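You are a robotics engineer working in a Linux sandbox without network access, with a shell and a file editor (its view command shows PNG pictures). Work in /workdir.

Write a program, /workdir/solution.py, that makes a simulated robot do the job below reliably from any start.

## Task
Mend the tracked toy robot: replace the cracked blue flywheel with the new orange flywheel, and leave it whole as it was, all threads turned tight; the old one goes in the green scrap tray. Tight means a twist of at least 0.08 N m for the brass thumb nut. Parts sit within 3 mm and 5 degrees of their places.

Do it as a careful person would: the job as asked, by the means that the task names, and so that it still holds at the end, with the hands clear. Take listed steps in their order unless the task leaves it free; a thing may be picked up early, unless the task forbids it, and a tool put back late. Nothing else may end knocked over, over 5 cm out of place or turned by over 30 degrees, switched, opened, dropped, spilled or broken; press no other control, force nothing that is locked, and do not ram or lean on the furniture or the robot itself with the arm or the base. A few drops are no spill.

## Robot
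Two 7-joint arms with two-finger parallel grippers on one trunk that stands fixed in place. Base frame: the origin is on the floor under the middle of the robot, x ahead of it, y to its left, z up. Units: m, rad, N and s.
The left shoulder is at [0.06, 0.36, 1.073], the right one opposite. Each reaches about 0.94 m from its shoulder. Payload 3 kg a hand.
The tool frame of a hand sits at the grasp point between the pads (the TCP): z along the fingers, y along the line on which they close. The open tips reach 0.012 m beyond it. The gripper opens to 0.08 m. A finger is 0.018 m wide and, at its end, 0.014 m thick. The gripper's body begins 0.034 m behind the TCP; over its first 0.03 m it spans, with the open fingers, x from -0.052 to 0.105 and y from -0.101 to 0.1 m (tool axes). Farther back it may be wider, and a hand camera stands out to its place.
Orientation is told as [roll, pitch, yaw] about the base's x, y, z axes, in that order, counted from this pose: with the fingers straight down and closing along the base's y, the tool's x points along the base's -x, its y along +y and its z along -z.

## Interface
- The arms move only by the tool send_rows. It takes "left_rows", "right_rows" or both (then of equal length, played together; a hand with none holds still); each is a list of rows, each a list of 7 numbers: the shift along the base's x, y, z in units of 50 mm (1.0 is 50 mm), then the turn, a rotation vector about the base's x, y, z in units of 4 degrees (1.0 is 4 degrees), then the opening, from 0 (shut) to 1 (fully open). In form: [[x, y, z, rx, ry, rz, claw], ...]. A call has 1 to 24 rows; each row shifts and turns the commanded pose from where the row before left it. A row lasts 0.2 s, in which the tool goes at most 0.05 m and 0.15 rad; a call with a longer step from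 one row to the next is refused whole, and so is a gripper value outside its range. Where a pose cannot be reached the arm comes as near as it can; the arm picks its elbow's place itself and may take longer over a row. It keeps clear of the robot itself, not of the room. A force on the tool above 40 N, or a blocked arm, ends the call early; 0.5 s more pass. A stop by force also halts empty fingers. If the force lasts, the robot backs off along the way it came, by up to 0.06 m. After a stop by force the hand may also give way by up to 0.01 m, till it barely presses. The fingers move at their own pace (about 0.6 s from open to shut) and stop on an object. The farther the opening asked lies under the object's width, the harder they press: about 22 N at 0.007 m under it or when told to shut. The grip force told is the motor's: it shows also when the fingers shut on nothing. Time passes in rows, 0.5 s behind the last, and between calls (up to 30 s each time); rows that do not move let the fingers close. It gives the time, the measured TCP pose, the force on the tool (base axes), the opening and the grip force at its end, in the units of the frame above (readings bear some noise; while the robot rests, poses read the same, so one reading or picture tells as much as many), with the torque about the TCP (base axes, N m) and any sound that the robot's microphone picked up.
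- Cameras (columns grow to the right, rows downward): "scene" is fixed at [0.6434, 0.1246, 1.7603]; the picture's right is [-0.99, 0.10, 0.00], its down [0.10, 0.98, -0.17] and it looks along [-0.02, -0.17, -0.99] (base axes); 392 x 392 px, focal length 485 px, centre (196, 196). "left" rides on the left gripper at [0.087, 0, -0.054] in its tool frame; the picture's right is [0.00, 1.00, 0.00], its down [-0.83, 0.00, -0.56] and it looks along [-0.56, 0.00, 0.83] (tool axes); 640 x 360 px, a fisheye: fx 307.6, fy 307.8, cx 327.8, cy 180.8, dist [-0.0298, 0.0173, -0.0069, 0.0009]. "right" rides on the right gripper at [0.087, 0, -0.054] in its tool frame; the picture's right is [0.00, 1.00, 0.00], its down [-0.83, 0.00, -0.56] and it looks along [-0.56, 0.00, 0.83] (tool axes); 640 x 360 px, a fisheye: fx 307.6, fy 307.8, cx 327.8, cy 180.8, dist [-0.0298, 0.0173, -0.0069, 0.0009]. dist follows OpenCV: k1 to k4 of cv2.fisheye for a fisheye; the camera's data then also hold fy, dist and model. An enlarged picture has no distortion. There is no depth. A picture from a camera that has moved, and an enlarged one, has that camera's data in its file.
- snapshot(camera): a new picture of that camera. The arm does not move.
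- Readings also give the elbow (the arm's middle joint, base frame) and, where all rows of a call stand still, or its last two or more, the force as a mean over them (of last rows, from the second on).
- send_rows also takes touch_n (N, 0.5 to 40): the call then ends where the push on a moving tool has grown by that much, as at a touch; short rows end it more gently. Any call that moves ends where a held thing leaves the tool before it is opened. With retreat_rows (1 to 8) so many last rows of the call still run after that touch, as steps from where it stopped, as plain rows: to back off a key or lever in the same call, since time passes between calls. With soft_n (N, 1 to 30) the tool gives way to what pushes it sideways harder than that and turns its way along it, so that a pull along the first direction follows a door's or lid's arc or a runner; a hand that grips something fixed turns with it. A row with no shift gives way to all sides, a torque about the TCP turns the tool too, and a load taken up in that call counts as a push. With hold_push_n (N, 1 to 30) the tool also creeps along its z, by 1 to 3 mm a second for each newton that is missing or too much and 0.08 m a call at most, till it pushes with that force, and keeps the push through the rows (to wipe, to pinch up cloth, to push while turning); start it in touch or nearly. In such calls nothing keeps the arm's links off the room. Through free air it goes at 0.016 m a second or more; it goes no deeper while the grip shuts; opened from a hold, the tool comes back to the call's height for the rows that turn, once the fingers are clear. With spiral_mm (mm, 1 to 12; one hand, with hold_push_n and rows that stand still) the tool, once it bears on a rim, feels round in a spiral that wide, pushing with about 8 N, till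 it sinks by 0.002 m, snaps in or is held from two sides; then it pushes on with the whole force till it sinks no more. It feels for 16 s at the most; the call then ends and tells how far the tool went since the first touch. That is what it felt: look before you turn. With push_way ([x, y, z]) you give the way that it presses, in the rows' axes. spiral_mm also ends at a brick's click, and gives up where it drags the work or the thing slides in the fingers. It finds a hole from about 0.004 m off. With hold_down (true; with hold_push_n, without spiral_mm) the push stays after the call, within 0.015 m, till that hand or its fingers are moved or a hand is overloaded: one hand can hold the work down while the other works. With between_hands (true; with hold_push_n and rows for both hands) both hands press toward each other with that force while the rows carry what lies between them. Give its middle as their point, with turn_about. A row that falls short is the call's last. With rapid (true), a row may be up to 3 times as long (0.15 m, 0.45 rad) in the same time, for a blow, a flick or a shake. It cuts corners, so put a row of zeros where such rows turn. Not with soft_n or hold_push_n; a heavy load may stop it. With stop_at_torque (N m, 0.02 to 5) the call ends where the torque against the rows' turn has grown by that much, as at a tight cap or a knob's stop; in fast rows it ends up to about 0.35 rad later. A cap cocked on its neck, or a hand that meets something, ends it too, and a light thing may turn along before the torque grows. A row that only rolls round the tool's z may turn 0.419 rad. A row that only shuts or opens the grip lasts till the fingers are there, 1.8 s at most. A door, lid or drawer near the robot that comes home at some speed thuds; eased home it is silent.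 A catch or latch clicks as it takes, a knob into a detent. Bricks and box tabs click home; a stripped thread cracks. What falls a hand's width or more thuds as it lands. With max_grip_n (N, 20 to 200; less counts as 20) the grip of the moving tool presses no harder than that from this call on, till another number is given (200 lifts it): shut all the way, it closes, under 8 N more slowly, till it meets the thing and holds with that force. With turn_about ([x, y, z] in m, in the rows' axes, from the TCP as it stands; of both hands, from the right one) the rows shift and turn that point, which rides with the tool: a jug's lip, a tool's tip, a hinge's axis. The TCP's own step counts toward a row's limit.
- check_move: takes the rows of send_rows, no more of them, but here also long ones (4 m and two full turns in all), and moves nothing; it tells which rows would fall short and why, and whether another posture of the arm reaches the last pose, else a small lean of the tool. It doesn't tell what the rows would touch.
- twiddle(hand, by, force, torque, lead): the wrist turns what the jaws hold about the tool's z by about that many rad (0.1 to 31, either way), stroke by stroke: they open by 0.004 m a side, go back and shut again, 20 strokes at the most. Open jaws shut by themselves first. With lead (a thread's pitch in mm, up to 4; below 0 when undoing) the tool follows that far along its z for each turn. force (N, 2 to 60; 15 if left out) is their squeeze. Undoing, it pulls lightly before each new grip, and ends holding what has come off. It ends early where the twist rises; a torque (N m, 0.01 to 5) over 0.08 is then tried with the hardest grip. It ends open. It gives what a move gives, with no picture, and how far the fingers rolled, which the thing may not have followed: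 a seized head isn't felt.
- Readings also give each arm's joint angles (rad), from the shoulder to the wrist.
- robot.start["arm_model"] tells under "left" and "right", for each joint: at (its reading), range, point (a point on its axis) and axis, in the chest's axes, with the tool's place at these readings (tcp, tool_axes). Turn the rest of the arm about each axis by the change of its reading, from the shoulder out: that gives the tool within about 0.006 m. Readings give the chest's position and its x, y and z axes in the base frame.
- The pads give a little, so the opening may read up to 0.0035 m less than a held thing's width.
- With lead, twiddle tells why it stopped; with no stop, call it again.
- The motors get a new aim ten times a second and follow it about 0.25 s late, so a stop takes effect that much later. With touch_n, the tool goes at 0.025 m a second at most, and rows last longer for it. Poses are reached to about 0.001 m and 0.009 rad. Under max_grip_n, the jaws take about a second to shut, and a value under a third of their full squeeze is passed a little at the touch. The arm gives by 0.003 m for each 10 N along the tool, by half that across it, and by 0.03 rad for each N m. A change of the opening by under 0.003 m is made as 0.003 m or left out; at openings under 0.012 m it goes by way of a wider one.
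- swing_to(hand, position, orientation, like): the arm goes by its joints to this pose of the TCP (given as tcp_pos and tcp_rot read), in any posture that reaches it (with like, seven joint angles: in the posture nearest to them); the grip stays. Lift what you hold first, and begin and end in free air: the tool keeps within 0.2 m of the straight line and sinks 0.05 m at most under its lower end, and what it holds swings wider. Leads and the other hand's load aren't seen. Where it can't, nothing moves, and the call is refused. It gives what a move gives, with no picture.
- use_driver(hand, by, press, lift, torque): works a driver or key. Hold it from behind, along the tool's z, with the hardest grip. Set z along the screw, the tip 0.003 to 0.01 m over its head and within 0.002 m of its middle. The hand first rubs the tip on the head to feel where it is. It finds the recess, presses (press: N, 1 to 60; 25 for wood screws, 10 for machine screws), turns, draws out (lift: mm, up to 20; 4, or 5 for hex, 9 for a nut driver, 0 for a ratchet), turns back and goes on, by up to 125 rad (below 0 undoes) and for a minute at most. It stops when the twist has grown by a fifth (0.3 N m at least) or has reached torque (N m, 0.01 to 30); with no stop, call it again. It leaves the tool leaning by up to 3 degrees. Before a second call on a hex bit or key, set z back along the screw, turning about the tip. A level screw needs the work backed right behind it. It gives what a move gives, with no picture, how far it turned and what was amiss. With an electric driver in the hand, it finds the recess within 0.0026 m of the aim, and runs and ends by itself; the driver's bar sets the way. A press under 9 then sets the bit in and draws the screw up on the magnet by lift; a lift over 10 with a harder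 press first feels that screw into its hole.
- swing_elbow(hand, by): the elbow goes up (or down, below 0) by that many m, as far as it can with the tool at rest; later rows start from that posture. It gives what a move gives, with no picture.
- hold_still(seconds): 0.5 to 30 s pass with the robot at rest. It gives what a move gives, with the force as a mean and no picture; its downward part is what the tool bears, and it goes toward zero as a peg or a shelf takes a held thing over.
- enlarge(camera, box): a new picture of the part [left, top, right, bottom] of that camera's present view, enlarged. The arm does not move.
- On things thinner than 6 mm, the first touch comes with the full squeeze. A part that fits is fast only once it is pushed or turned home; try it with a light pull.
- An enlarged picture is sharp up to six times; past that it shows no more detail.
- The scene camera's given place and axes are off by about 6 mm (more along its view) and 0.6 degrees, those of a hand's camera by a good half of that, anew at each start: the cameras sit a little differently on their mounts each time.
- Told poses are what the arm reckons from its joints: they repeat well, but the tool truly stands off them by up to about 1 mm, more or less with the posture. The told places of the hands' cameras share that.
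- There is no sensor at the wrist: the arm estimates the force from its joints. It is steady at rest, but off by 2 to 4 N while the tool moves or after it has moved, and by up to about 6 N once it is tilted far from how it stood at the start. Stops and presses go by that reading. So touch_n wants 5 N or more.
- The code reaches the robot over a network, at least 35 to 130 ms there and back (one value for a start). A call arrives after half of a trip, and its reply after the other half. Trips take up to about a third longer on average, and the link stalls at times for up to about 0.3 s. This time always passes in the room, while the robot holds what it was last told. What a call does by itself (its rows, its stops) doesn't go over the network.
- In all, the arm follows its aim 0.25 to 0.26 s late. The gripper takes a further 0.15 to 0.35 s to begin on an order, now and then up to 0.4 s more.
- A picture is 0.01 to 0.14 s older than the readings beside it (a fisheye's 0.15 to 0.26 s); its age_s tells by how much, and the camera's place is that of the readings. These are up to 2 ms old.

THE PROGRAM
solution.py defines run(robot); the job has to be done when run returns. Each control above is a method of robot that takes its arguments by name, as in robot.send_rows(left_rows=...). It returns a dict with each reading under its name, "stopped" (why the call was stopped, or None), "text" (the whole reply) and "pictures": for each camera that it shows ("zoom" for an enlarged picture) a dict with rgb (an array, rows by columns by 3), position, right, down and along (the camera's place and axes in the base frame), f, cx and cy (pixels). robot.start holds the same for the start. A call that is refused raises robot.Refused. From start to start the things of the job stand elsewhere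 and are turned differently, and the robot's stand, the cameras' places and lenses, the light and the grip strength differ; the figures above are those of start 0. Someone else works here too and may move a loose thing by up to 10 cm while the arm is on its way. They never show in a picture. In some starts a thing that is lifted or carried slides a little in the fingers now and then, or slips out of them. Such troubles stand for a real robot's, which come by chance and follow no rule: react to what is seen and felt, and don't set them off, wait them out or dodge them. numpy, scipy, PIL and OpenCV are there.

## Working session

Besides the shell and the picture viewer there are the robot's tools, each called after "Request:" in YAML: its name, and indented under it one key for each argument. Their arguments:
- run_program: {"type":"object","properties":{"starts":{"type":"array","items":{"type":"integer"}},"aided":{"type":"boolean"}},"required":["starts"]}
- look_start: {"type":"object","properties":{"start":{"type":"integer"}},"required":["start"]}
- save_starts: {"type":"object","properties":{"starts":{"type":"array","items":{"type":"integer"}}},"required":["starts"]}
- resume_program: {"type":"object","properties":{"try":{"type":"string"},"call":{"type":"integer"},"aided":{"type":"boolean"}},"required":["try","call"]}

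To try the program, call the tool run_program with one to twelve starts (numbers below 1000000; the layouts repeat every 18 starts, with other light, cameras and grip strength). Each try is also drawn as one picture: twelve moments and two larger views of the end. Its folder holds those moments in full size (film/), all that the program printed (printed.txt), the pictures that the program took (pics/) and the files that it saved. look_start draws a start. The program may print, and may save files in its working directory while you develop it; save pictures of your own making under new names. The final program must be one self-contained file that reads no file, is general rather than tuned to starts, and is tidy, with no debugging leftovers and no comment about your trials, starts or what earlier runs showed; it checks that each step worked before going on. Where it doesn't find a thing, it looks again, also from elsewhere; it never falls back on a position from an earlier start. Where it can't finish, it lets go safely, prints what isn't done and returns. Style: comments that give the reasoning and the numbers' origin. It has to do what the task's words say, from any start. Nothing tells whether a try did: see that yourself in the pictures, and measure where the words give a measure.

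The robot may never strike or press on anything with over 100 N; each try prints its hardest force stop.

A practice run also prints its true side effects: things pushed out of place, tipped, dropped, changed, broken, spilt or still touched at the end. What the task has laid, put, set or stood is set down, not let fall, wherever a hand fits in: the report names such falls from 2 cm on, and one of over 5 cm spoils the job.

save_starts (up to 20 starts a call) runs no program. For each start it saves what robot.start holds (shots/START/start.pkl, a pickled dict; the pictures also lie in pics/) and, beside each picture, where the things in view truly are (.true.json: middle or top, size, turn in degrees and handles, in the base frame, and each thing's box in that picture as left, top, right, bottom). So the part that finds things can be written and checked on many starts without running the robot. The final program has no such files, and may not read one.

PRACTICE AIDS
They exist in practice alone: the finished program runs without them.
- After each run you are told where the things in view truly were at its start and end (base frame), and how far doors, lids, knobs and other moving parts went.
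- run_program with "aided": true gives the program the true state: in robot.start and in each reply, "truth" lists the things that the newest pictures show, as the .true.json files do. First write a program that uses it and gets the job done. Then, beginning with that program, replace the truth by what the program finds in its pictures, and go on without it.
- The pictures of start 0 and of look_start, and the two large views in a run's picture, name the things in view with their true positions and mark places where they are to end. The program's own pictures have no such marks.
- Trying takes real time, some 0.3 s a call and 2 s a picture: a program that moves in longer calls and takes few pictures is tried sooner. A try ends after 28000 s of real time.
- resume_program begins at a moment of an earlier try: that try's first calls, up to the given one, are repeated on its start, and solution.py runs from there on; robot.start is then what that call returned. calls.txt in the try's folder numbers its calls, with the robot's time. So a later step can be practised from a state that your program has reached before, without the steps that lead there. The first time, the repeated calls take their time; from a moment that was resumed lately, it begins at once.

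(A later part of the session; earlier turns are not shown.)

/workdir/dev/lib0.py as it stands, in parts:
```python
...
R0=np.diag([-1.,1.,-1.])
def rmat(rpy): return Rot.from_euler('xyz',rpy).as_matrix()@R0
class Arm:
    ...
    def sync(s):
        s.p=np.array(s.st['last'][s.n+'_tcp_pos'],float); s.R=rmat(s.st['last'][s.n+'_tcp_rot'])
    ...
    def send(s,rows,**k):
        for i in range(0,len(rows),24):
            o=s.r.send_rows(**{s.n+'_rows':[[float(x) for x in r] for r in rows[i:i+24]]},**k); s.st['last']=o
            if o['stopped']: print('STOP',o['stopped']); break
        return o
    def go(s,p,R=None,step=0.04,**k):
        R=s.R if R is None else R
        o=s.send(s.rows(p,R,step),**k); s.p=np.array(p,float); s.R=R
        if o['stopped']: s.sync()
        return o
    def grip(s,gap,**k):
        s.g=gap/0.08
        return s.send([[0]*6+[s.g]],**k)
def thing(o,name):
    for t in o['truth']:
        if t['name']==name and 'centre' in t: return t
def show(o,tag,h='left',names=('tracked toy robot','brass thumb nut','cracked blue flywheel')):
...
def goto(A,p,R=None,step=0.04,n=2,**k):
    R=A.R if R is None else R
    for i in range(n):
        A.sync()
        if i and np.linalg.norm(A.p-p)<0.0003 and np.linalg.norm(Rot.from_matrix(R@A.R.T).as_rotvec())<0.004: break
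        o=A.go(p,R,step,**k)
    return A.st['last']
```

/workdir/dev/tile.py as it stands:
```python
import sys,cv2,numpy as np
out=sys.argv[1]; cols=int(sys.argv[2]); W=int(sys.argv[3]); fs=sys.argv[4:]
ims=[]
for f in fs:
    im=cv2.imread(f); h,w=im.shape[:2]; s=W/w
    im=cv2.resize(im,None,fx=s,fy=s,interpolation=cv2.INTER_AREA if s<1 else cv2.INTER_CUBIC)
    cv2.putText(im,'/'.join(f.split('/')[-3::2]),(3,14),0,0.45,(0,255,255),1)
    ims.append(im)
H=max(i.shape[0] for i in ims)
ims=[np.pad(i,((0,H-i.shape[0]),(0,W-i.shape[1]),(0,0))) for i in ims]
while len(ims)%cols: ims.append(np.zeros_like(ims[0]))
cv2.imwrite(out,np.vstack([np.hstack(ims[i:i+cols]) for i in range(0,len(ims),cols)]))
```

```bash
cd /workdir; cat $(ls -d runs/* | tail -1)/printed.txt | head -24
```

```text
== down t=12.0 p=[0.6116, 0.0193, 0.8717] r=[-0.005, 0.003, -0.794] F=[1.6, -1.6, 1.5] M=[0.02, 0.16, 0.03] gap=0.0358 gf=0.1 stop=None 
       robot [0.612, 0.015, 0.833] -93.0 0 | nut [0.612, 0.019, 0.863] -93.0 0 | flywheel [0.612, 0.019, 0.851] -93.0 0
== shut t=13.2 p=[0.6122, 0.0192, 0.872] r=[-0.005, 0.004, -0.796] F=[1.8, -0.7, 1.6] M=[-0.09, 0.32, -0.01] gap=0.0227 gf=27.0 stop=None 
       robot [0.612, 0.015, 0.833] -93.0 0 | nut [0.612, 0.019, 0.863] -93.0 0 | flywheel [0.612, 0.019, 0.851] -93.0 0
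== push t=16.7 p=[0.6124, 0.0191, 0.8716] r=[-0.007, 0.002, 0.875] F=[-3.3, 2.5, 11.3] M=[0.0, 0.34, -0.02] gap=0.0227 gf=26.9 stop=None 
       robot [0.612, 0.014, 0.833] -93.0 0 | nut [0.612, 0.019, 0.864] 4.0 0 | flywheel [0.612, 0.019, 0.851] -93.0 0
== unload t=17.5 p=[0.6123, 0.0191, 0.8716] r=[-0.007, 0.002, 0.875] F=[-1.8, 1.6, 6.9] M=[0.0, 0.3, 0.01] gap=0.0227 gf=26.8 stop=None 
       robot [0.612, 0.014, 0.833] -93.0 0 | nut [0.612, 0.019, 0.864] 4.0 0 | flywheel [0.612, 0.019, 0.851] -93.0 0
== open t=19.0 p=[0.6123, 0.0191, 0.8716] r=[-0.007, 0.002, 0.875] F=[1.3, -1.4, 1.2] M=[0.02, 0.26, 0.0] gap=0.0356 gf=0.1 stop=None 
       robot [0.612, 0.014, 0.833] -93.0 0 | nut [0.612, 0.019, 0.864] 4.0 0 | flywheel [0.612, 0.019, 0.851] -93.0 0
== back t=21.7 p=[0.612, 0.0183, 0.8731] r=[-0.004, -0.002, 0.002] F=[0.9, -1.8, 0.3] M=[0.01, 0.15, -0.13] gap=0.0356 gf=0.2 stop=None 
       robot [0.612, 0.014, 0.833] -93.0 0 | nut [0.612, 0.019, 0.864] 4.0 0 | flywheel [0.612, 0.019, 0.851] -93.0 0
== tw t=69.3 p=[0.6091, 0.02, 0.8782] r=[-0.004, 0.0, 1.758] F=[0.1, -2.4, -2.8] M=[0.07, 0.12, -0.06] gap=0.0234 gf=16.3 stop=it has come off its thread and is still held {'fingers rolled': -11.17, 'strokes': 5}
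       robot [0.613, 0.016, 0.838] -44.0 0 | nut [0.609, 0.019, 0.869] -76.0 0 | flywheel [0.609, 0.019, 0.855] -44.0 0
['chest axes: [[1.0, 0.0, -0.0001], [0.0, 1.0, 0.0], [0.0001, 0.0, 1.0]]', 'fingers rolled: -11.17', 'strokes: 5', 'stopped: it has come off its thread and is still held']
```

```bash
cd /workdir; cat dev/lib0.py > solution.py; cat >> solution.py <<'E'
def roll(A,ang):
    n=int(np.ceil(abs(ang)/0.4))
    A.sync(); z=A.R[:,2]
    return [[0,0,0]+list(-z*np.degrees(ang)/n/4)+[A.g]]*n
def run(robot):
    st={'last':robot.start}
    L=Arm(robot,'left',st); Rr=Arm(robot,'right',st)
    nut=np.array(thing(robot.start,'brass thumb nut')['centre'])
    Rr.go([nut[0],nut[1]-0.27,0.98],rmat([0,0,np.pi/2])) 
    o=Rr.go([nut[0],nut[1]-0.25,0.95],Rot.from_rotvec([0.75,0,0]).as_matrix()@rmat([0,0,np.pi/2]))
    o=L.go(nut+[0,0,0.08],rmat([0,0,-2.4]))
    o=L.grip(0.036)
    o=goto(L,np.array([nut[0],nut[1],0.872]),step=0.015); show(o,'down'); print(o['left_joint angles'],o["left joints allow a turn about the tool's z of"])
    for k in range(14):
        o=L.grip(0.0,max_grip_n=50); show(o,'shut')
        d=0.004 if k==0 else 0.002
        o=L.send([[0,0,-d/0.05,0,0,0,0]]); show(o,'push')
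        o=L.send(roll(L,np.pi)); show(o,'turned'); print(o['left_joint angles'],o["left joints allow a turn about the tool's z of"])
        o=L.send([[0,0,(d+0.0005)/0.05,0,0,0,0]]); show(o,'unload')
        o=L.grip(0.036); show(o,'open')
        o=L.send(roll(L,-np.pi)); show(o,'back'); print(o['left_joint angles'],o["left joints allow a turn about the tool's z of"])
        robot.enlarge(camera='right',box=[283,145,383,245])
E
```

```text
(no output)
```

Request:
run_program:
  starts: [1]
  aided: true

```text
start 1: the program ran to its end; ended at 132 s after 104 calls; force stops 0; side effects: none; picture: runs/006_start1/film.png
truly, at the start (base frame, m): tracked toy robot middle [0.612, 0.015, 0.833], turned -93.0 degrees; orange flywheel middle [0.708, 0.218, 0.805], turned -86.0 degrees; brass thumb nut middle [0.612, 0.019, 0.863], turned -93.0 degrees; cracked blue flywheel middle [0.612, 0.019, 0.851], turned -93.0 degrees; green scrap tray top [0.69, -0.13, 0.804], turned -87.0 degrees; green scrap tray middle [0.69, -0.13, 0.813], turned -87.0 degrees
truly, at the end (base frame, m): tracked toy robot middle [0.612, 0.016, 0.833], turned -89.0 degrees; orange flywheel middle [0.708, 0.218, 0.805], turned -86.0 degrees; brass thumb nut middle [0.613, 0.02, 0.869], turned -92.0 degrees; cracked blue flywheel middle [0.612, 0.02, 0.851], turned -90.0 degrees; green scrap tray top [0.69, -0.13, 0.804], turned -87.0 degrees; green scrap tray middle [0.69, -0.13, 0.813], turned -87.0 degrees; trophy cup middle [0.885, 0.05, 0.853], turned -100.0 degrees; red score dial middle [0.903, -0.077, 0.817], turned to 0.0 degrees (shut 0.0, open 200.0); blue score dial middle [0.903, -0.169, 0.817], turned to 0.0 degrees (shut 0.0, open 200.0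)
truly, parts that move: blue score dial turns from 0 (shut) to 200 (open) degrees: 0 at the start, 0 to 0 on the way, 0 at the end; red score dial turns from 0 (shut) to 200 (open) degrees: 0 at the start, 0 to 0 on the way, 0 at the end
20.4 p=[0.6117, 0.0189, 0.8782] r=[0.014, -0.033, 0.742] F=[-0.4, -3.1, -0.2] M=[0.04, 0.17, -0.13] gap=0.0227 gf=26.6 stop=None 
       robot [0.612, 0.015, 0.834] -89.0 0 | nut [0.612, 0.02, 0.87] 87.0 1 | flywheel [0.612, 0.019, 0.851] -90.0 0
== open t=121.3 p=[0.612, 0.0194, 0.8789] r=[0.016, -0.033, 0.742] F=[0.1, -2.0, -0.3] M=[0.08, 0.08, 0.13] gap=0.0356 gf=0.0 stop=None 
       robot [0.612, 0.015, 0.833] -89.0 0 | nut [0.612, 0.019, 0.869] 88.0 0 | flywheel [0.612, 0.02, 0.851] -90.0 0
== back t=123.5 p=[0.6117, 0.0198, 0.8783] r=[-0.018, 0.031, -2.41] F=[1.0, -1.3, 0.3] M=[0.03, 0.19, -0.03] gap=0.0356 gf=0.1 stop=None 
       robot [0.612, 0.015, 0.833] -89.0 0 | nut [0.612, 0.019, 0.869] 88.0 0 | flywheel [0.612, 0.02, 0.851] -90.0 0
[0.33, 0.557, 0.25, 1.817, -0.232, 0.803, -1.702] [2.269, -4.363]
== shut t=124.7 p=[0.6119, 0.0199, 0.8784] r=[-0.017, 0.03, -2.403] F=[1.0, -1.2, 0.5] M=[0.11, 0.27, -0.04] gap=0.0227 gf=26.9 stop=None 
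       robot [0.612, 0.015, 0.833] -89.0 0 | nut [0.612, 0.02, 0.869] 88.0 0 | flywheel [0.612, 0.02, 0.851] -90.0 0
== push t=125.5 p=[0.6121, 0.0198, 0.8784] r=[-0.016, 0.03, -2.403] F=[0.4, -0.4, 4.6] M=[0.1, 0.32, -0.05] gap=0.0227 gf=27.2 stop=None 
       robot [0.612, 0.015, 0.833] -89.0 0 | nut [0.612, 0.02, 0.869] 88.0 0 | flywheel [0.612, 0.02, 0.851] -90.0 0
== turned t=127.6 p=[0.6117, 0.0188, 0.8786] r=[0.016, -0.033, 0.74] F=[0.0, -0.6, 5.0] M=[-0.03, 0.11, -0.06] gap=0.0227 gf=26.9 stop=None 
       robot [0.612, 0.015, 0.833] -89.0 0 | nut [0.612, 0.02, 0.87] -92.0 3 | flywheel [0.612, 0.02, 0.851] -90.0 0
[0.846, 0.567, -0.314, 1.817, 0.183, 0.798, 1.19] [5.411, -1.222]
== unload t=128.4 p=[0.6114, 0.0192, 0.8787] r=[0.018, -0.033, 0.738] F=[0.7, -3.4, 1.1] M=[-0.05, 0.07, -0.07] gap=0.0227 gf=27.2 stop=None 
       robot [0.612, 0.015, 0.834] -89.0 0 | nut [0.612, 0.02, 0.87] -93.0 3 | flywheel [0.612, 0.02, 0.851] -90.0 0
== open t=129.5 p=[0.6127, 0.0196, 0.8787] r=[0.018, -0.033, 0.738] F=[1.1, -1.3, 0.9] M=[-0.09, 0.17, -0.03] gap=0.0356 gf=0.0 stop=None 
       robot [0.612, 0.016, 0.833] -89.0 0 | nut [0.613, 0.02, 0.869] -92.0 0 | flywheel [0.612, 0.02, 0.851] -90.0 0
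== back t=131.7 p=[0.613, 0.0194, 0.8789] r=[-0.019, 0.037, -2.405] F=[1.1, -1.6, -0.3] M=[0.19, 0.27, -0.06] gap=0.0356 gf=0.0 stop=None 
       robot [0.612, 0.016, 0.833] -89.0 0 | nut [0.613, 0.02, 0.869] -92.0 0 | flywheel [0.612, 0.02, 0.851] -90.0 0
[0.339, 0.559, 0.243, 1.812, -0.234, 0.808, -1.695] [2.269, -4.363]
```

```bash
cd /workdir; cat $(ls -d runs/* | tail -1)/printed.txt | head -45;  cat $(ls -d runs/* | tail -1)/printed.txt | grep -A2 '== back'
```

```text
== down t=12.3 p=[0.6124, 0.0193, 0.8719] r=[0.0, 0.004, -2.405] F=[1.4, -2.5, 0.8] M=[0.01, 0.14, -0.01] gap=0.0358 gf=0.0 stop=None 
       robot [0.612, 0.015, 0.833] -93.0 0 | nut [0.612, 0.019, 0.863] -93.0 0 | flywheel [0.612, 0.019, 0.851] -93.0 0
[0.258, 0.578, 0.323, 1.822, -0.251, 0.78, -1.693] [2.269, -4.363]
== shut t=13.5 p=[0.6124, 0.0191, 0.8718] r=[0.0, 0.004, -2.405] F=[2.1, -3.1, 0.6] M=[-0.02, 0.2, -0.01] gap=0.0227 gf=27.0 stop=None 
       robot [0.612, 0.015, 0.833] -93.0 0 | nut [0.612, 0.019, 0.863] -93.0 0 | flywheel [0.612, 0.019, 0.851] -93.0 0
== push t=14.2 p=[0.6124, 0.0191, 0.8717] r=[0.0, 0.004, -2.405] F=[-0.9, -0.8, 8.6] M=[0.02, 0.28, -0.01] gap=0.0227 gf=26.9 stop=None 
       robot [0.612, 0.015, 0.833] -93.0 0 | nut [0.612, 0.019, 0.863] -93.0 0 | flywheel [0.612, 0.019, 0.851] -93.0 0
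== turned t=16.4 p=[0.6121, 0.0188, 0.872] r=[0.0, -0.007, 0.738] F=[1.3, -2.0, 8.5] M=[0.03, 0.27, -0.01] gap=0.0227 gf=26.8 stop=None 
       robot [0.612, 0.015, 0.833] -93.0 0 | nut [0.612, 0.019, 0.864] 87.0 0 | flywheel [0.612, 0.019, 0.851] -93.0 0
[0.789, 0.567, -0.257, 1.826, 0.187, 0.771, 1.176] [5.411, -1.222]
== unload t=17.1 p=[0.6115, 0.019, 0.8721] r=[0.002, -0.005, 0.738] F=[2.3, -3.5, 1.1] M=[0.0, 0.26, -0.08] gap=0.0227 gf=27.1 stop=None 
       robot [0.612, 0.015, 0.834] -93.0 0 | nut [0.612, 0.02, 0.864] 87.0 0 | flywheel [0.612, 0.019, 0.851] -93.0 0
== open t=18.1 p=[0.6127, 0.0196, 0.873] r=[0.002, -0.005, 0.738] F=[2.5, -1.9, 1.4] M=[0.04, 0.32, -0.02] gap=0.0356 gf=0.0 stop=None 
       robot [0.612, 0.016, 0.833] -93.0 0 | nut [0.613, 0.02, 0.864] 87.0 0 | flywheel [0.613, 0.02, 0.851] -93.0 0
== back t=20.2 p=[0.612, 0.0193, 0.8724] r=[-0.002, 0.005, -2.414] F=[0.9, -2.2, 1.3] M=[0.12, 0.13, 0.06] gap=0.0356 gf=0.1 stop=None 
       robot [0.612, 0.016, 0.833] -93.0 0 | nut [0.613, 0.02, 0.864] 87.0 0 | flywheel [0.613, 0.02, 0.851] -93.0 0
[0.269, 0.574, 0.312, 1.822, -0.246, 0.784, -1.703] [2.269, -4.363]
== shut t=21.5 p=[0.6119, 0.0195, 0.8723] r=[-0.002, 0.005, -2.4] F=[-0.4, -1.2, 0.5] M=[0.05, 0.16, -0.05] gap=0.0227 gf=27.1 stop=None 
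       robot [0.612, 0.016, 0.834] -93.0 0 | nut [0.613, 0.02, 0.864] 87.0 0 | flywheel [0.613, 0.02, 0.851] -93.0 0
== push t=22.2 p=[0.6118, 0.0196, 0.8722] r=[0.0, 0.005, -2.4] F=[-1.3, -0.7, 4.7] M=[0.06, 0.18, -0.05] gap=0.0227 gf=27.2 stop=None 
       robot [0.612, 0.016, 0.833] -93.0 0 | nut [0.612, 0.02, 0.864] 87.0 0 | flywheel [0.613, 0.02, 0.851] -93.0 0
== turned t=24.4 p=[0.613, 0.0199, 0.8727] r=[-0.002, -0.009, 0.741] F=[1.3, 1.3, 4.3] M=[0.05, -0.03, 0.06] gap=0.0227 gf=27.0 stop=None 
       robot [0.612, 0.015, 0.834] -94.0 0 | nut [0.613, 0.02, 0.864] -93.0 0 | flywheel [0.613, 0.02, 0.851] -94.0 0
[0.794, 0.565, -0.264, 1.826, 0.188, 0.77, 1.176] [5.411, -1.222]
== unload t=25.1 p=[0.6123, 0.02, 0.8729] r=[-0.001, -0.009, 0.738] F=[1.6, -0.6, 1.1] M=[0.04, -0.06, 0.09] gap=0.0227 gf=26.8 stop=None 
       robot [0.612, 0.015, 0.834] -94.0 0 | nut [0.612, 0.02, 0.864] -93.0 0 | flywheel [0.612, 0.02, 0.851] -94.0 0
== open t=26.1 p=[0.6122, 0.0199, 0.8728] r=[-0.001, -0.009, 0.738] F=[-0.1, -1.4, 1.0] M=[0.04, -0.04, 0.09] gap=0.0356 gf=0.0 stop=None 
       robot [0.612, 0.015, 0.833] -94.0 0 | nut [0.612, 0.02, 0.864] -93.0 0 | flywheel [0.612, 0.02, 0.851] -94.0 0
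== back t=28.2 p=[0.6126, 0.0196, 0.8731] r=[-0.004, 0.012, -2.41] F=[1.6, -1.1, -0.3] M=[0.08, 0.26, 0.01] gap=0.0356 gf=0.0 stop=None 
       robot [0.612, 0.015, 0.833] -94.0 0 | nut [0.612, 0.02, 0.864] -93.0 0 | flywheel [0.612, 0.02, 0.851] -94.0 0
[0.276, 0.572, 0.304, 1.82, -0.25, 0.784, -1.696] [2.269, -4.363]
== shut t=29.4 p=[0.6116, 0.0194, 0.8727] r=[-0.002, 0.012, -2.403] F=[2.1, -1.7, -0.1] M=[0.1, 0.24, -0.09] gap=0.0227 gf=26.9 stop=None 
       robot [0.612, 0.015, 0.833] -94.0 0 | nut [0.612, 0.02, 0.864] -93.0 0 | flywheel [0.612, 0.02, 0.851] -94.0 0
== push t=30.2 p=[0.6116, 0.0194, 0.8727] r=[-0.002, 0.012, -2.403] F=[0.2, -0.6, 4.6] M=[0.12, 0.25, -0.09] gap=0.0227 gf=27.4 stop=None 
       robot [0.612, 0.015, 0.833] -94.0 0 | nut [0.612, 0.02, 0.864] -93.0 0 | flywheel [0.612, 0.02, 0.851] -94.0 0
== turned t=32.3 p=[0.612, 0.0196, 0.873] r=[0.005, -0.012, 0.74] F=[-0.4, -1.3, 5.0] M=[0.25, 0.13, 0.0] gap=0.0227 gf=26.4 stop=None 
       robot [0.612, 0.015, 0.833] -93.0 0 | nut [0.612, 0.02, 0.865] 87.0 0 | flywheel [0.612, 0.019, 0.851] -93.0 0
[0.803, 0.567, -0.271, 1.822, 0.188, 0.778, 1.178] [5.411, -1.222]
== unload t=33.1 p=[0.612, 0.0196, 0.873] r=[0.005, -0.012, 0.737] F=[1.2, -2.5, 1.1] M=[0.21, 0.12, 0.0] gap=0.0227 gf=26.7 stop=None 
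       robot [0.612, 0.015, 0.833] -93.0 0 | nut [0.612, 0.02, 0.865] 87.0 0 | flywheel [0.612, 0.019, 0.851] -93.0 0
== open t=34.0 p=[0.6121, 0.0194, 0.8742] r=[0.005, -0.012, 0.737] F=[1.1, -2.6, 0.4] M=[0.3, 0.24, -0.1] gap=0.0356 gf=0.0 stop=None 
       robot [0.612, 0.015, 0.833] -93.0 0 | nut [0.612, 0.02, 0.865] 87.0 0 | flywheel [0.612, 0.02, 0.851] -93.0 0
== back t=36.2 p=[0.6122, 0.02, 0.8734] r=[-0.005, 0.012, -2.409] F=[1.1, -1.2, -0.1] M=[0.1, 0.15, 0.01] gap=0.0356 gf=0.1 stop=None 
       robot [0.612, 0.015, 0.833] -93.0 0 | nut [0.612, 0.02, 0.865] 87.0 0 | flywheel [0.612, 0.02, 0.851] -93.0 0
[0.286, 0.571, 0.293, 1.822, -0.239, 0.785, -1.702] [2.269, -4.363]
== back t=20.2 p=[0.612, 0.0193, 0.8724] r=[-0.002, 0.005, -2.414] F=[0.9, -2.2, 1.3] M=[0.12, 0.13, 0.06] gap=0.0356 gf=0.1 stop=None 
       robot [0.612, 0.016, 0.833] -93.0 0 | nut [0.613, 0.02, 0.864] 87.0 0 | flywheel [0.613, 0.02, 0.851] -93.0 0
[0.269, 0.574, 0.312, 1.822, -0.246, 0.784, -1.703] [2.269, -4.363]
--
== back t=28.2 p=[0.6126, 0.0196, 0.8731] r=[-0.004, 0.012, -2.41] F=[1.6, -1.1, -0.3] M=[0.08, 0.26, 0.01] gap=0.0356 gf=0.0 stop=None 
       robot [0.612, 0.015, 0.833] -94.0 0 | nut [0.612, 0.02, 0.864] -93.0 0 | flywheel [0.612, 0.02, 0.851] -94.0 0
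[0.276, 0.572, 0.304, 1.82, -0.25, 0.784, -1.696] [2.269, -4.363]
--
== back t=36.2 p=[0.6122, 0.02, 0.8734] r=[-0.005, 0.012, -2.409] F=[1.1, -1.2, -0.1] M=[0.1, 0.15, 0.01] gap=0.0356 gf=0.1 stop=None 
       robot [0.612, 0.015, 0.833] -93.0 0 | nut [0.612, 0.02, 0.865] 87.0 0 | flywheel [0.612, 0.02, 0.851] -93.0 0
[0.286, 0.571, 0.293, 1.822, -0.239, 0.785, -1.702] [2.269, -4.363]
--
== back t=44.6 p=[0.6122, 0.0196, 0.874] r=[-0.009, 0.019, -2.409] F=[-0.9, -1.2, 0.4] M=[0.22, -0.04, 0.1] gap=0.0356 gf=0.1 stop=None 
       robot [0.612, 0.015, 0.833] -93.0 0 | nut [0.612, 0.02, 0.865] -93.0 0 | flywheel [0.612, 0.02, 0.851] -93.0 0
[0.297, 0.569, 0.284, 1.819, -0.244, 0.791, -1.696] [2.269, -4.363]
--
== back t=54.2 p=[0.6119, 0.0193, 0.8745] r=[-0.016, 0.021, -2.407] F=[-0.2, -1.9, 1.0] M=[0.02, 0.04, 0.0] gap=0.0356 gf=0.1 stop=None 
       robot [0.612, 0.016, 0.833] -93.0 0 | nut [0.612, 0.02, 0.866] 87.0 0 | flywheel [0.612, 0.02, 0.851] -93.0 0
[0.304, 0.569, 0.279, 1.815, -0.244, 0.799, -1.693] [2.269, -4.363]
--
== back t=63.7 p=[0.6119, 0.019, 0.8751] r=[-0.012, 0.026, -2.409] F=[1.0, -1.4, 1.1] M=[0.22, 0.13, -0.04] gap=0.0356 gf=0.1 stop=None 
       robot [0.612, 0.015, 0.833] -92.0 0 | nut [0.612, 0.02, 0.866] -93.0 0 | flywheel [0.613, 0.02, 0.851] -92.0 0
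[0.309, 0.565, 0.272, 1.819, -0.244, 0.794, -1.693] [2.269, -4.363]
--
== back t=71.7 p=[0.6127, 0.0196, 0.8756] r=[-0.018, 0.033, -2.409] F=[0.9, -0.4, 0.9] M=[-0.05, 0.1, 0.03] gap=0.0356 gf=0.1 stop=None 
       robot [0.612, 0.015, 0.833] -92.0 0 | nut [0.612, 0.02, 0.867] 87.0 0 | flywheel [0.613, 0.02, 0.851] -92.0 0
[0.318, 0.565, 0.264, 1.813, -0.246, 0.799, -1.693] [2.269, -4.363]
--
== back t=81.3 p=[0.6117, 0.0199, 0.8763] r=[-0.019, 0.031, -2.41] F=[0.2, -1.4, 0.2] M=[0.02, -0.02, 0.21] gap=0.0356 gf=0.1 stop=None 
       robot [0.613, 0.016, 0.833] -91.0 0 | nut [0.613, 0.02, 0.867] -93.0 0 | flywheel [0.613, 0.02, 0.851] -91.0 0
[0.314, 0.565, 0.267, 1.813, -0.248, 0.805, -1.693] [2.269, -4.363]
--
== back t=89.6 p=[0.6116, 0.0197, 0.8763] r=[-0.019, 0.026, -2.4] F=[1.1, -0.9, 0.5] M=[-0.07, 0.03, 0.06] gap=0.0356 gf=0.0 stop=None 
       robot [0.612, 0.015, 0.833] -91.0 0 | nut [0.612, 0.02, 0.868] 87.0 0 | flywheel [0.612, 0.02, 0.851] -91.0 0
[0.318, 0.564, 0.265, 1.812, -0.237, 0.806, -1.689] [2.269, -4.363]
--
== back t=97.9 p=[0.6122, 0.0197, 0.8773] r=[-0.019, 0.037, -2.411] F=[-0.1, -3.0, 0.6] M=[0.18, 0.01, 0.09] gap=0.0356 gf=0.0 stop=None 
       robot [0.612, 0.016, 0.833] -91.0 0 | nut [0.612, 0.02, 0.868] -93.0 0 | flywheel [0.612, 0.02, 0.851] -91.0 0
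[0.321, 0.562, 0.262, 1.813, -0.25, 0.805, -1.691] [2.269, -4.363]
--
== back t=105.8 p=[0.6114, 0.0195, 0.8773] r=[-0.017, 0.04, -2.409] F=[1.0, -1.1, 1.8] M=[0.04, 0.18, 0.04] gap=0.0356 gf=0.0 stop=None 
       robot [0.613, 0.015, 0.833] -91.0 0 | nut [0.613, 0.02, 0.869] 87.0 0 | flywheel [0.613, 0.02, 0.851] -91.0 0
[0.323, 0.56, 0.262, 1.819, -0.253, 0.801, -1.684] [2.269, -4.363]
--
== back t=115.4 p=[0.612, 0.0193, 0.8785] r=[-0.016, 0.037, -2.41] F=[1.0, -1.7, 1.5] M=[-0.1, 0.03, 0.02] gap=0.0356 gf=0.1 stop=None 
       robot [0.612, 0.015, 0.833] -90.0 0 | nut [0.612, 0.019, 0.869] -93.0 0 | flywheel [0.612, 0.019, 0.851] -90.0 0
[0.339, 0.555, 0.243, 1.819, -0.234, 0.798, -1.698] [2.269, -4.363]
--
== back t=123.5 p=[0.6117, 0.0198, 0.8783] r=[-0.018, 0.031, -2.41] F=[1.0, -1.3, 0.3] M=[0.03, 0.19, -0.03] gap=0.0356 gf=0.1 stop=None 
       robot [0.612, 0.015, 0.833] -89.0 0 | nut [0.612, 0.019, 0.869] 88.0 0 | flywheel [0.612, 0.02, 0.851] -90.0 0
[0.33, 0.557, 0.25, 1.817, -0.232, 0.803, -1.702] [2.269, -4.363]
--
== back t=131.7 p=[0.613, 0.0194, 0.8789] r=[-0.019, 0.037, -2.405] F=[1.1, -1.6, -0.3] M=[0.19, 0.27, -0.06] gap=0.0356 gf=0.0 stop=None 
       robot [0.612, 0.016, 0.833] -89.0 0 | nut [0.613, 0.02, 0.869] -92.0 0 | flywheel [0.612, 0.02, 0.851] -90.0 0
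[0.339, 0.559, 0.243, 1.812, -0.234, 0.808, -1.695] [2.269, -4.363]
```

```bash
cd /workdir; cat dev/lib0.py > solution.py; cat >> solution.py <<'E'
def run(robot):
    o=robot.hold_still(seconds=0.5)
    st={'last':o}
    L=Arm(robot,'left',st); Rr=Arm(robot,'right',st)
    c=np.array([0.6124,0.0196])
    o=goto(L,np.array([*c,0.878]),rmat([0,0,0]),n=3); show(o,'pos')
    robot.enlarge(camera='left',box=[258,220,398,360])
    o=L.grip(0.0,max_grip_n=30); show(o,'shut')
    o=L.go(L.p+[0,0,0.015],step=0.005); show(o,'lift')
    robot.enlarge(camera='left',box=[258,220,398,360])
    robot.enlarge(camera='right',box=[283,145,383,245])
    o=L.go([0.62,0.13,0.893]); show(o,'over')
    o=L.go([0.62,0.13,0.83]); show(o,'over')
    o=L.go([0.62,0.13,0.81],touch_n=5,step=0.004); show(o,'set')
    o=L.grip(0.04); show(o,'open')
    o=L.go(L.p+[0,0,0.08]); show(o,'up')
    o=L.grip(0.07)
    o=goto(L,np.array([*c,0.90]),rmat([0,0,np.pi/2]))
    o=goto(L,np.array([*c,0.856]),step=0.01); show(o,'wheel')
    o=L.grip(0.0,max_grip_n=30); show(o,'shut')
    robot.snapshot(camera='left')
    o=L.go(L.p+[0,0,0.035],step=0.005); show(o,'lift')
    robot.snapshot(camera='left')
    robot.enlarge(camera='left',box=[228,160,428,360])
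    robot.enlarge(camera='right',box=[295,150,361,216])
    rng=np.random.default_rng(0)
    tgt=np.array([*c,0.891])
    for k in range(4):
        tgt=tgt+rng.normal(0,0.003,3)
        for i in range(5):
            L.sync(); o=L.go(tgt,rmat([0,0,np.pi/2])); print(k,i,np.round((np.array(o['left_tcp_pos'])-tgt)*1000,1),o['left_tcp_rot'])
    for i in range(5):
        o=L.send([[0]*7]); print('zero',np.round((np.array(o['left_tcp_pos'])-tgt)*1000,1),o['left_tcp_rot'])
    for i in range(10):
        o=L.send([[0.004]+[0]*6]); print('0.2mm',np.round((np.array(o['left_tcp_pos'])-tgt)*1000,1),o['left_tcp_rot'])
    for i in range(10):
        o=L.send([[0,0.004]+[0]*5]); print('0.2mm y',np.round((np.array(o['left_tcp_pos'])-tgt)*1000,1),o['left_tcp_rot'])
E
```

```text
(no output)
```

Request:
resume_program:
  try: "006_start1"
  call: 104
  aided: true

```text
start 1: the program ran to its end; ended at 192 s after 70 calls; force stops 0; side effects: flywheel old is still touched; picture: runs/007_start1/film.png
truly, at the start (base frame, m): tracked toy robot middle [0.612, 0.015, 0.833], turned -93.0 degrees; orange flywheel middle [0.708, 0.218, 0.805], turned -86.0 degrees; brass thumb nut middle [0.612, 0.019, 0.863], turned -93.0 degrees; cracked blue flywheel middle [0.612, 0.019, 0.851], turned -93.0 degrees; green scrap tray top [0.69, -0.13, 0.804], turned -87.0 degrees; green scrap tray middle [0.69, -0.13, 0.813], turned -87.0 degrees
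truly, at the end (base frame, m): tracked toy robot middle [0.613, 0.015, 0.833], turned -89.0 degrees; orange flywheel middle [0.708, 0.218, 0.805], turned -86.0 degrees; cracked blue flywheel middle [0.616, 0.02, 0.886], turned -89.0 degrees; green scrap tray top [0.69, -0.13, 0.804], turned -87.0 degrees; green scrap tray middle [0.69, -0.13, 0.813], turned -87.0 degrees; trophy cup middle [0.885, 0.05, 0.853], turned -100.0 degrees; red score dial middle [0.903, -0.077, 0.817], turned to 0.0 degrees (shut 0.0, open 200.0); blue score dial middle [0.903, -0.169, 0.817], turned to 0.0 degrees (shut 0.0, open 200.0)
truly, parts that move: blue score dial turns from 0 (shut) to 200 (open) degrees: 0 at the start, 0 to 0 on the way, 0 at the end; red score dial turns from 0 (shut) to 200 (open) degrees: 0 at the start, 0 to 0 on the way, 0 at the end; white flipper toy robot rear wheels turns from 0 (shut) to 360 (open) degrees: -0 at the start, -0 to -0 on the way, -0 at the end; white flipper toy robot front wheels turns from 0 (shut) to 360 (open) degrees: -0 at the start, -0 to -0 on the way, -0 at the end; grey scoop of the white robot turns from 0 (shut) to 70 (open) degrees: -0 at the start, -0 to -0 on the way, -0 at the end
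1] M=[-0.02, 0.12, -0.01] gap=0.0472 gf=26.5 stop=None 
       robot [0.613, 0.015, 0.833] -89.0 0 | nut [0.62, 0.13, 0.807] -93.0 0 | flywheel [0.613, 0.02, 0.851] -88.0 0
== lift t=157.8 p=[0.6125, 0.0203, 0.8914] r=[0.003, -0.004, 1.571] F=[0.2, -1.5, -0.5] M=[0.02, -0.06, -0.05] gap=0.0472 gf=26.7 stop=None 
       robot [0.613, 0.015, 0.833] -89.0 0 | nut [0.62, 0.13, 0.807] -93.0 0 | flywheel [0.613, 0.02, 0.886] -88.0 0
0 0 [ 0.  -0.6  0.1] [0.003, -0.004, 1.573]
0 1 [ 0.6  0.5 -0.4] [0.002, 0.007, 1.572]
0 2 [-0.3 -0.1  1. ] [-0.003, -0.004, 1.564]
0 3 [-0.3  0.2 -0.8] [-0.003, -0.002, 1.574]
0 4 [ 0.  -0.1  0.4] [-0.003, -0.002, 1.574]
1 0 [ 0.3  0.  -0.2] [0.002, 0.007, 1.566]
1 1 [ 0.4 -0.2 -0.2] [0.003, -0.002, 1.567]
1 2 [-0.2  0.   0.6] [0.004, -0.002, 1.576]
1 3 [-0.3  0.1 -0.5] [-0.007, 0.005, 1.576]
1 4 [-0.1 -0.4  0.4] [0.003, -0.002, 1.566]
2 0 [ 0.3  0.7 -0.6] [-0.004, -0.004, 1.567]
2 1 [-0.   0.1  0.2] [0.004, 0.007, 1.576]
2 2 [-0.2 -0.3  0.6] [-0.003, -0.004, 1.566]
2 3 [ 0.1 -0.3 -0.5] [0.005, -0.002, 1.576]
2 4 [-0.1 -0.3 -0.3] [-0.005, 0.005, 1.568]
3 0 [0.3 0.7 0.8] [0.004, -0.002, 1.573]
3 1 [ 0.3 -0.1 -1. ] [0.002, -0.002, 1.571]
3 2 [-0.1 -0.5  0.7] [-0.007, 0.003, 1.572]
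3 3 [-0.8  0.7  0.1] [0.003, 0.003, 1.572]
3 4 [ 0.5 -0.6  0.1] [-0.004, -0.003, 1.566]
zero [ 0.1 -0.8 -0.2] [-0.004, -0.003, 1.566]
zero [ 0.1 -0.8 -0.3] [-0.004, -0.003, 1.566]
zero [ 0.1 -0.8 -0.3] [-0.004, -0.003, 1.566]
zero [ 0.1 -0.8 -0.3] [-0.004, -0.003, 1.566]
zero [ 0.1 -0.8 -0.3] [-0.004, -0.003, 1.566]
0.2mm [ 0.1 -0.7 -0.3] [-0.004, -0.003, 1.566]
0.2mm [ 1.  -0.5 -0.8] [-0.004, -0.003, 1.566]
0.2mm [ 1.  -0.6 -0.7] [-0.004, -0.003, 1.566]
0.2mm [ 1.  -0.6 -0.7] [-0.004, -0.003, 1.566]
0.2mm [ 1.  -0.6 -0.7] [-0.004, -0.003, 1.566]
0.2mm [ 1.  -0.6 -0.7] [-0.004, -0.003, 1.566]
0.2mm [ 2.1 -0.2 -0.7] [-0.004, -0.003, 1.566]
0.2mm [ 2.  -0.3 -0.7] [-0.004, -0.003, 1.566]
0.2mm [ 2.1 -0.3 -0.6] [-0.004, -0.003, 1.566]
0.2mm [ 2.1 -0.3 -0.7] [-0.004, -0.003, 1.566]
0.2mm y [ 2.1 -0.3 -0.7] [-0.004, -0.003, 1.566]
0.2mm y [ 2.1 -0.3 -0.7] [-0.004, -0.003, 1.566]
0.2mm y [ 2.1 -0.3 -0.7] [-0.004, -0.003, 1.566]
0.2mm y [ 2.1 -0.3 -0.7] [-0.004, -0.003, 1.566]
0.2mm y [ 2.7  0.9 -0.4] [-0.004, -0.003, 1.566]
0.2mm y [ 2.6  0.8 -0.5] [-0.004, -0.003, 1.566]
0.2mm y [ 2.6  0.8 -0.4] [-0.004, -0.003, 1.566]
0.2mm y [ 2.6  0.8 -0.4] [-0.004, -0.003, 1.566]
0.2mm y [ 2.6  0.8 -0.4] [-0.004, -0.003, 1.566]
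0.2mm y [ 2.4  1.9 -0.8] [-0.004, -0.003, 1.566]
```

```bash
cd /workdir; D=$(ls -d runs/* | tail -1); head -22 $D/printed.txt; ls $D/pics/*.png
```

```text
== pos t=138.4 p=[0.6128, 0.0207, 0.8779] r=[-0.005, 0.0, 0.004] F=[1.0, -1.1, 0.1] M=[0.27, 0.11, 0.01] gap=0.0356 gf=0.1 stop=None 
       robot [0.612, 0.016, 0.833] -89.0 0 | nut [0.613, 0.02, 0.869] -92.0 0 | flywheel [0.612, 0.02, 0.851] -90.0 0
== shut t=139.6 p=[0.6126, 0.0204, 0.8778] r=[-0.005, 0.0, 0.004] F=[0.9, -1.3, -0.3] M=[0.23, 0.07, -0.01] gap=0.0232 gf=27.1 stop=None 
       robot [0.612, 0.016, 0.833] -89.0 0 | nut [0.613, 0.02, 0.869] -92.0 0 | flywheel [0.612, 0.02, 0.851] -90.0 0
== lift t=141.0 p=[0.6128, 0.0196, 0.8926] r=[-0.005, 0.0, 0.004] F=[0.6, -1.3, -0.7] M=[-0.05, 0.02, -0.15] gap=0.0232 gf=26.9 stop=None 
       robot [0.612, 0.016, 0.833] -89.0 0 | nut [0.613, 0.02, 0.884] -92.0 0 | flywheel [0.612, 0.02, 0.851] -90.0 0
== over t=142.2 p=[0.6195, 0.1301, 0.8926] r=[-0.003, 0.0, 0.0] F=[0.2, -1.1, 1.6] M=[-0.05, 0.16, 0.12] gap=0.0232 gf=27.5 stop=None 
       robot [0.612, 0.016, 0.833] -89.0 0 | nut [0.619, 0.13, 0.884] -93.0 0 | flywheel [0.612, 0.02, 0.851] -90.0 0
== over t=143.2 p=[0.6201, 0.1305, 0.8302] r=[-0.003, -0.002, 0.002] F=[0.6, -1.9, 0.5] M=[-0.01, 0.13, 0.14] gap=0.0232 gf=26.9 stop=None 
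       robot [0.612, 0.016, 0.833] -89.0 0 | nut [0.62, 0.131, 0.822] -93.0 0 | flywheel [0.612, 0.02, 0.851] -90.0 0
STOP stopped in row 5 (left hand): the force on the tool changed by as much as was asked; the commanded pose now lies on the row's line, as far along as the tool got
== set t=144.7 p=[0.6205, 0.1305, 0.8197] r=[-0.009, 0.0, -0.002] F=[-0.2, -1.6, 1.0] M=[-0.01, 0.16, 0.0] gap=0.0232 gf=27.3 stop=stopped in row 5 (left hand): the force on the tool changed by as much as was asked; the commanded pose now lies on the row's line, as far along as the tool got {'stopped in row 5 (left hand)': "the force on the tool changed by as much as was asked; the commanded pose now lies on the row's line, as far along as the tool got"}
       robot [0.612, 0.016, 0.833] -89.0 0 | nut [0.62, 0.131, 0.811] -93.0 0 | flywheel [0.612, 0.02, 0.852] -91.0 7
== open t=145.9 p=[0.6204, 0.1304, 0.8198] r=[-0.009, -0.002, -0.002] F=[-0.3, -1.5, 0.9] M=[0.07, 0.15, -0.09] gap=0.0401 gf=0.0 stop=None 
       robot [0.612, 0.016, 0.833] -89.0 0 | nut [0.62, 0.13, 0.807] -93.0 0 | flywheel [0.612, 0.02, 0.852] -90.0 6
== up t=146.8 p=[0.6201, 0.1302, 0.8996] r=[-0.002, -0.003, 0.002] F=[1.5, -2.2, 0.6] M=[0.19, 0.2, 0.02] gap=0.0401 gf=0.0 stop=None 
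       robot [0.612, 0.016, 0.833] -89.0 0 | nut [0.62, 0.13, 0.807] -93.0 0 | flywheel [0.612, 0.019, 0.851] -90.0 0
== wheel t=154.0 p=[0.6131, 0.0205, 0.8561] r=[0.005, -0.004, 1.573] F=[0.7, -2.4, 0.8] M=[0.11, 0.09, -0.02] gap=0.0702 gf=0.0 stop=None 
       robot [0.612, 0.016, 0.833] -89.0 0 | nut [0.62, 0.13, 0.807] -93.0 0 | flywheel [0.612, 0.019, 0.851] -90.0 0
== shut t=155.7 p=[0.613, 0.0205, 0.8561] r=[0.003, -0.004, 1.573] F=[1.0, -1.8, 1.1] M=[-0.02, 0.12, -0.01] gap=0.0472 gf=26.5 stop=None 
       robot [0.613, 0.015, 0.833] -89.0 0 | nut [0.62, 0.13, 0.807] -93.0 0 | flywheel [0.613, 0.02, 0.851] -88.0 0
== lift t=157.8 p=[0.6125, 0.0203, 0.8914] r=[0.003, -0.004, 1.571] F=[0.2, -1.5, -0.5] M=[0.02, -0.06, -0.05] gap=0.0472 gf=26.7 stop=None 
runs/007_start1/pics/126_zoom.png
runs/007_start1/pics/131_zoom.png
runs/007_start1/pics/135_zoom.png
runs/007_start1/pics/136_zoom.png
runs/007_start1/pics/149_left.png
runs/007_start1/pics/152_left.png
runs/007_start1/pics/153_zoom.png
runs/007_start1/pics/154_zoom.png
```

```bash
cd /workdir; D=runs/007_start1/pics; python3 dev/tile.py dev/t.png 3 520 $D/126_zoom.png $D/131_zoom.png $D/135_zoom.png $D/136_zoom.png $D/153_zoom.png $D/154_zoom.png; python3 dev/tile.py dev/t2.png 2 640 $D/149_left.png $D/152_left.png
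```

```text
(no output)
```

View /workdir/dev/t.png

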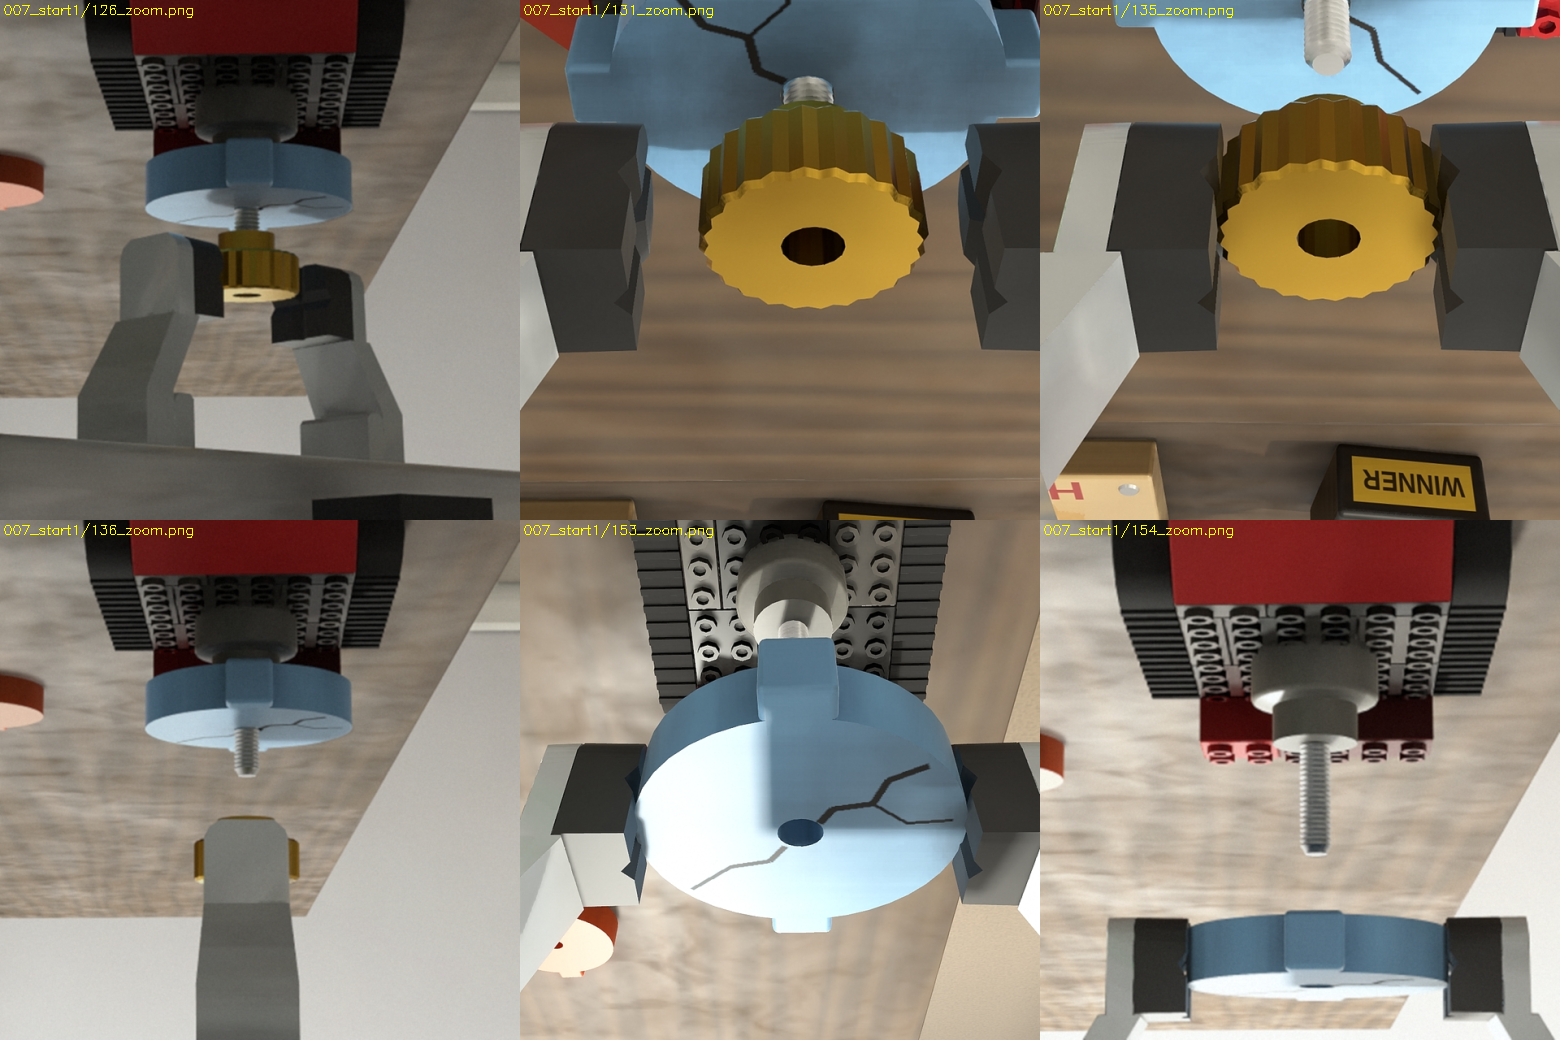

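View /workdir/dev/t2.png

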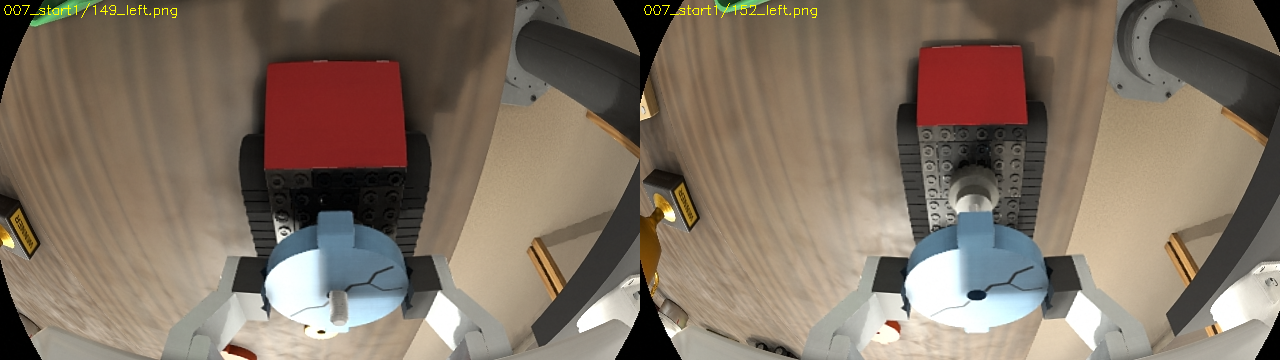

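```bash
cd /workdir; cat > dev/reach.py <<'E'
import json,numpy as np
for s in range(18):
    seen={}
    for c in ['scene','left','right']:
        for o in json.load(open(f'shots/{s}/pics/000_{c}.true.json'))['things']:
            if 'centre' in o: seen[o['name']]=o
    out=f'{s:2d} '
    for n in ['brass thumb nut','orange flywheel','green scrap tray']:
        p=np.array(seen[n]['centre'][:2])
        out+=f"{n.split()[0]:6s} L {np.linalg.norm(p-[.06,.36]):.3f} R {np.linalg.norm(p-[.06,-.36]):.3f} | "
    print(out)
E
python3 dev/reach.py
cat dev/lib0.py > solution.py; cat >> solution.py <<'E'
def run(robot):
    st={'last':robot.start}
    A=Arm(robot,'right',st)
    sh=np.array([0.06,-0.36])
    def row(p,R,p0,R0): return [float(x) for x in list((np.array(p)-p0)/0.05)+list(np.degrees(Rot.from_matrix(R@R0.T).as_rotvec())/4)+[1]]
    for z in (0.87,0.95):
      for d in (0.78,0.79,0.80,0.805,0.81,0.82):
        p=[*(sh+d*np.array([np.cos(.3),np.sin(.3)])),z]
        o=robot.check_move(right_rows=[row(p,rmat([0,0,0.3]),A.p,A.R)])
        print(z,d,o['text'][:300])
    print({k:v for k,v in o.items() if k not in ('truth','text')})
    nut=np.array(thing(robot.start,'brass thumb nut')['centre'])
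    o=A.go([nut[0],nut[1],0.95],rmat([0,0,0])); show(o,'hover','right'); print(o['right_joint angles'],o["right joints allow a turn about the tool's z of"])
    o=A.go([nut[0],nut[1],0.90],rmat([0,0,0])); show(o,'hover','right'); print(o['right_joint angles'],o["right joints allow a turn about the tool's z of"])
    y=0
    for dy in [-.4,-.4,-.4,-.3,1.5,.8,.8,.8,.8,.4,.4,-1.6,-1.6,-1.6]:
        n=int(np.ceil(abs(dy)/0.4)); y+=dy
        o=A.send([[0,0,0,0,0,np.degrees(dy/n)/4,1]]*n); show(o,f'yaw {y:.1f}','right',()); print(o['right_joint angles'],o["right joints allow a turn about the tool's z of"],o['right_elbow'])
E
```

```text
 0 brass  L 0.906 R 0.795 | orange L 0.685 R 0.870 | green  L 0.730 R 0.726 | 
 1 brass  L 0.649 R 0.670 | orange L 0.663 R 0.868 | green  L 0.798 R 0.671 | 
 2 brass  L 0.549 R 0.660 | orange L 0.477 R 0.728 | green  L 0.689 R 0.599 | 
 3 brass  L 0.762 R 0.745 | orange L 0.612 R 0.733 | green  L 0.774 R 0.615 | 
 4 brass  L 0.742 R 0.763 | orange L 0.759 R 0.918 | green  L 0.838 R 0.718 | 
 5 brass  L 0.672 R 0.712 | orange L 0.785 R 0.800 | green  L 0.798 R 0.671 | 
 6 brass  L 0.582 R 0.738 | orange L 0.546 R 0.829 | green  L 0.689 R 0.599 | 
 7 brass  L 0.776 R 0.794 | orange L 0.665 R 0.673 | green  L 0.798 R 0.671 | 
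 8 brass  L 0.721 R 0.768 | orange L 0.735 R 0.884 | green  L 0.838 R 0.718 | 
 9 brass  L 0.729 R 0.833 | orange L 0.638 R 0.893 | green  L 0.768 R 0.689 | 
10 brass  L 0.757 R 0.727 | orange L 0.606 R 0.706 | green  L 0.863 R 0.643 | 
11 brass  L 0.607 R 0.708 | orange L 0.748 R 0.754 | green  L 0.759 R 0.624 | 
12 brass  L 0.726 R 0.717 | orange L 0.708 R 0.836 | green  L 0.792 R 0.607 | 
13 brass  L 0.714 R 0.683 | orange L 0.734 R 0.895 | green  L 0.863 R 0.643 | 
14 brass  L 0.758 R 0.812 | orange L 0.729 R 0.904 | green  L 0.810 R 0.735 | 
15 brass  L 0.762 R 0.784 | orange L 0.691 R 0.844 | green  L 0.879 R 0.765 | 
16 brass  L 0.574 R 0.659 | orange L 0.665 R 0.801 | green  L 0.689 R 0.599 | 
17 brass  L 0.747 R 0.764 | orange L 0.863 R 0.920 | green  L 0.879 R 0.765 | 
```

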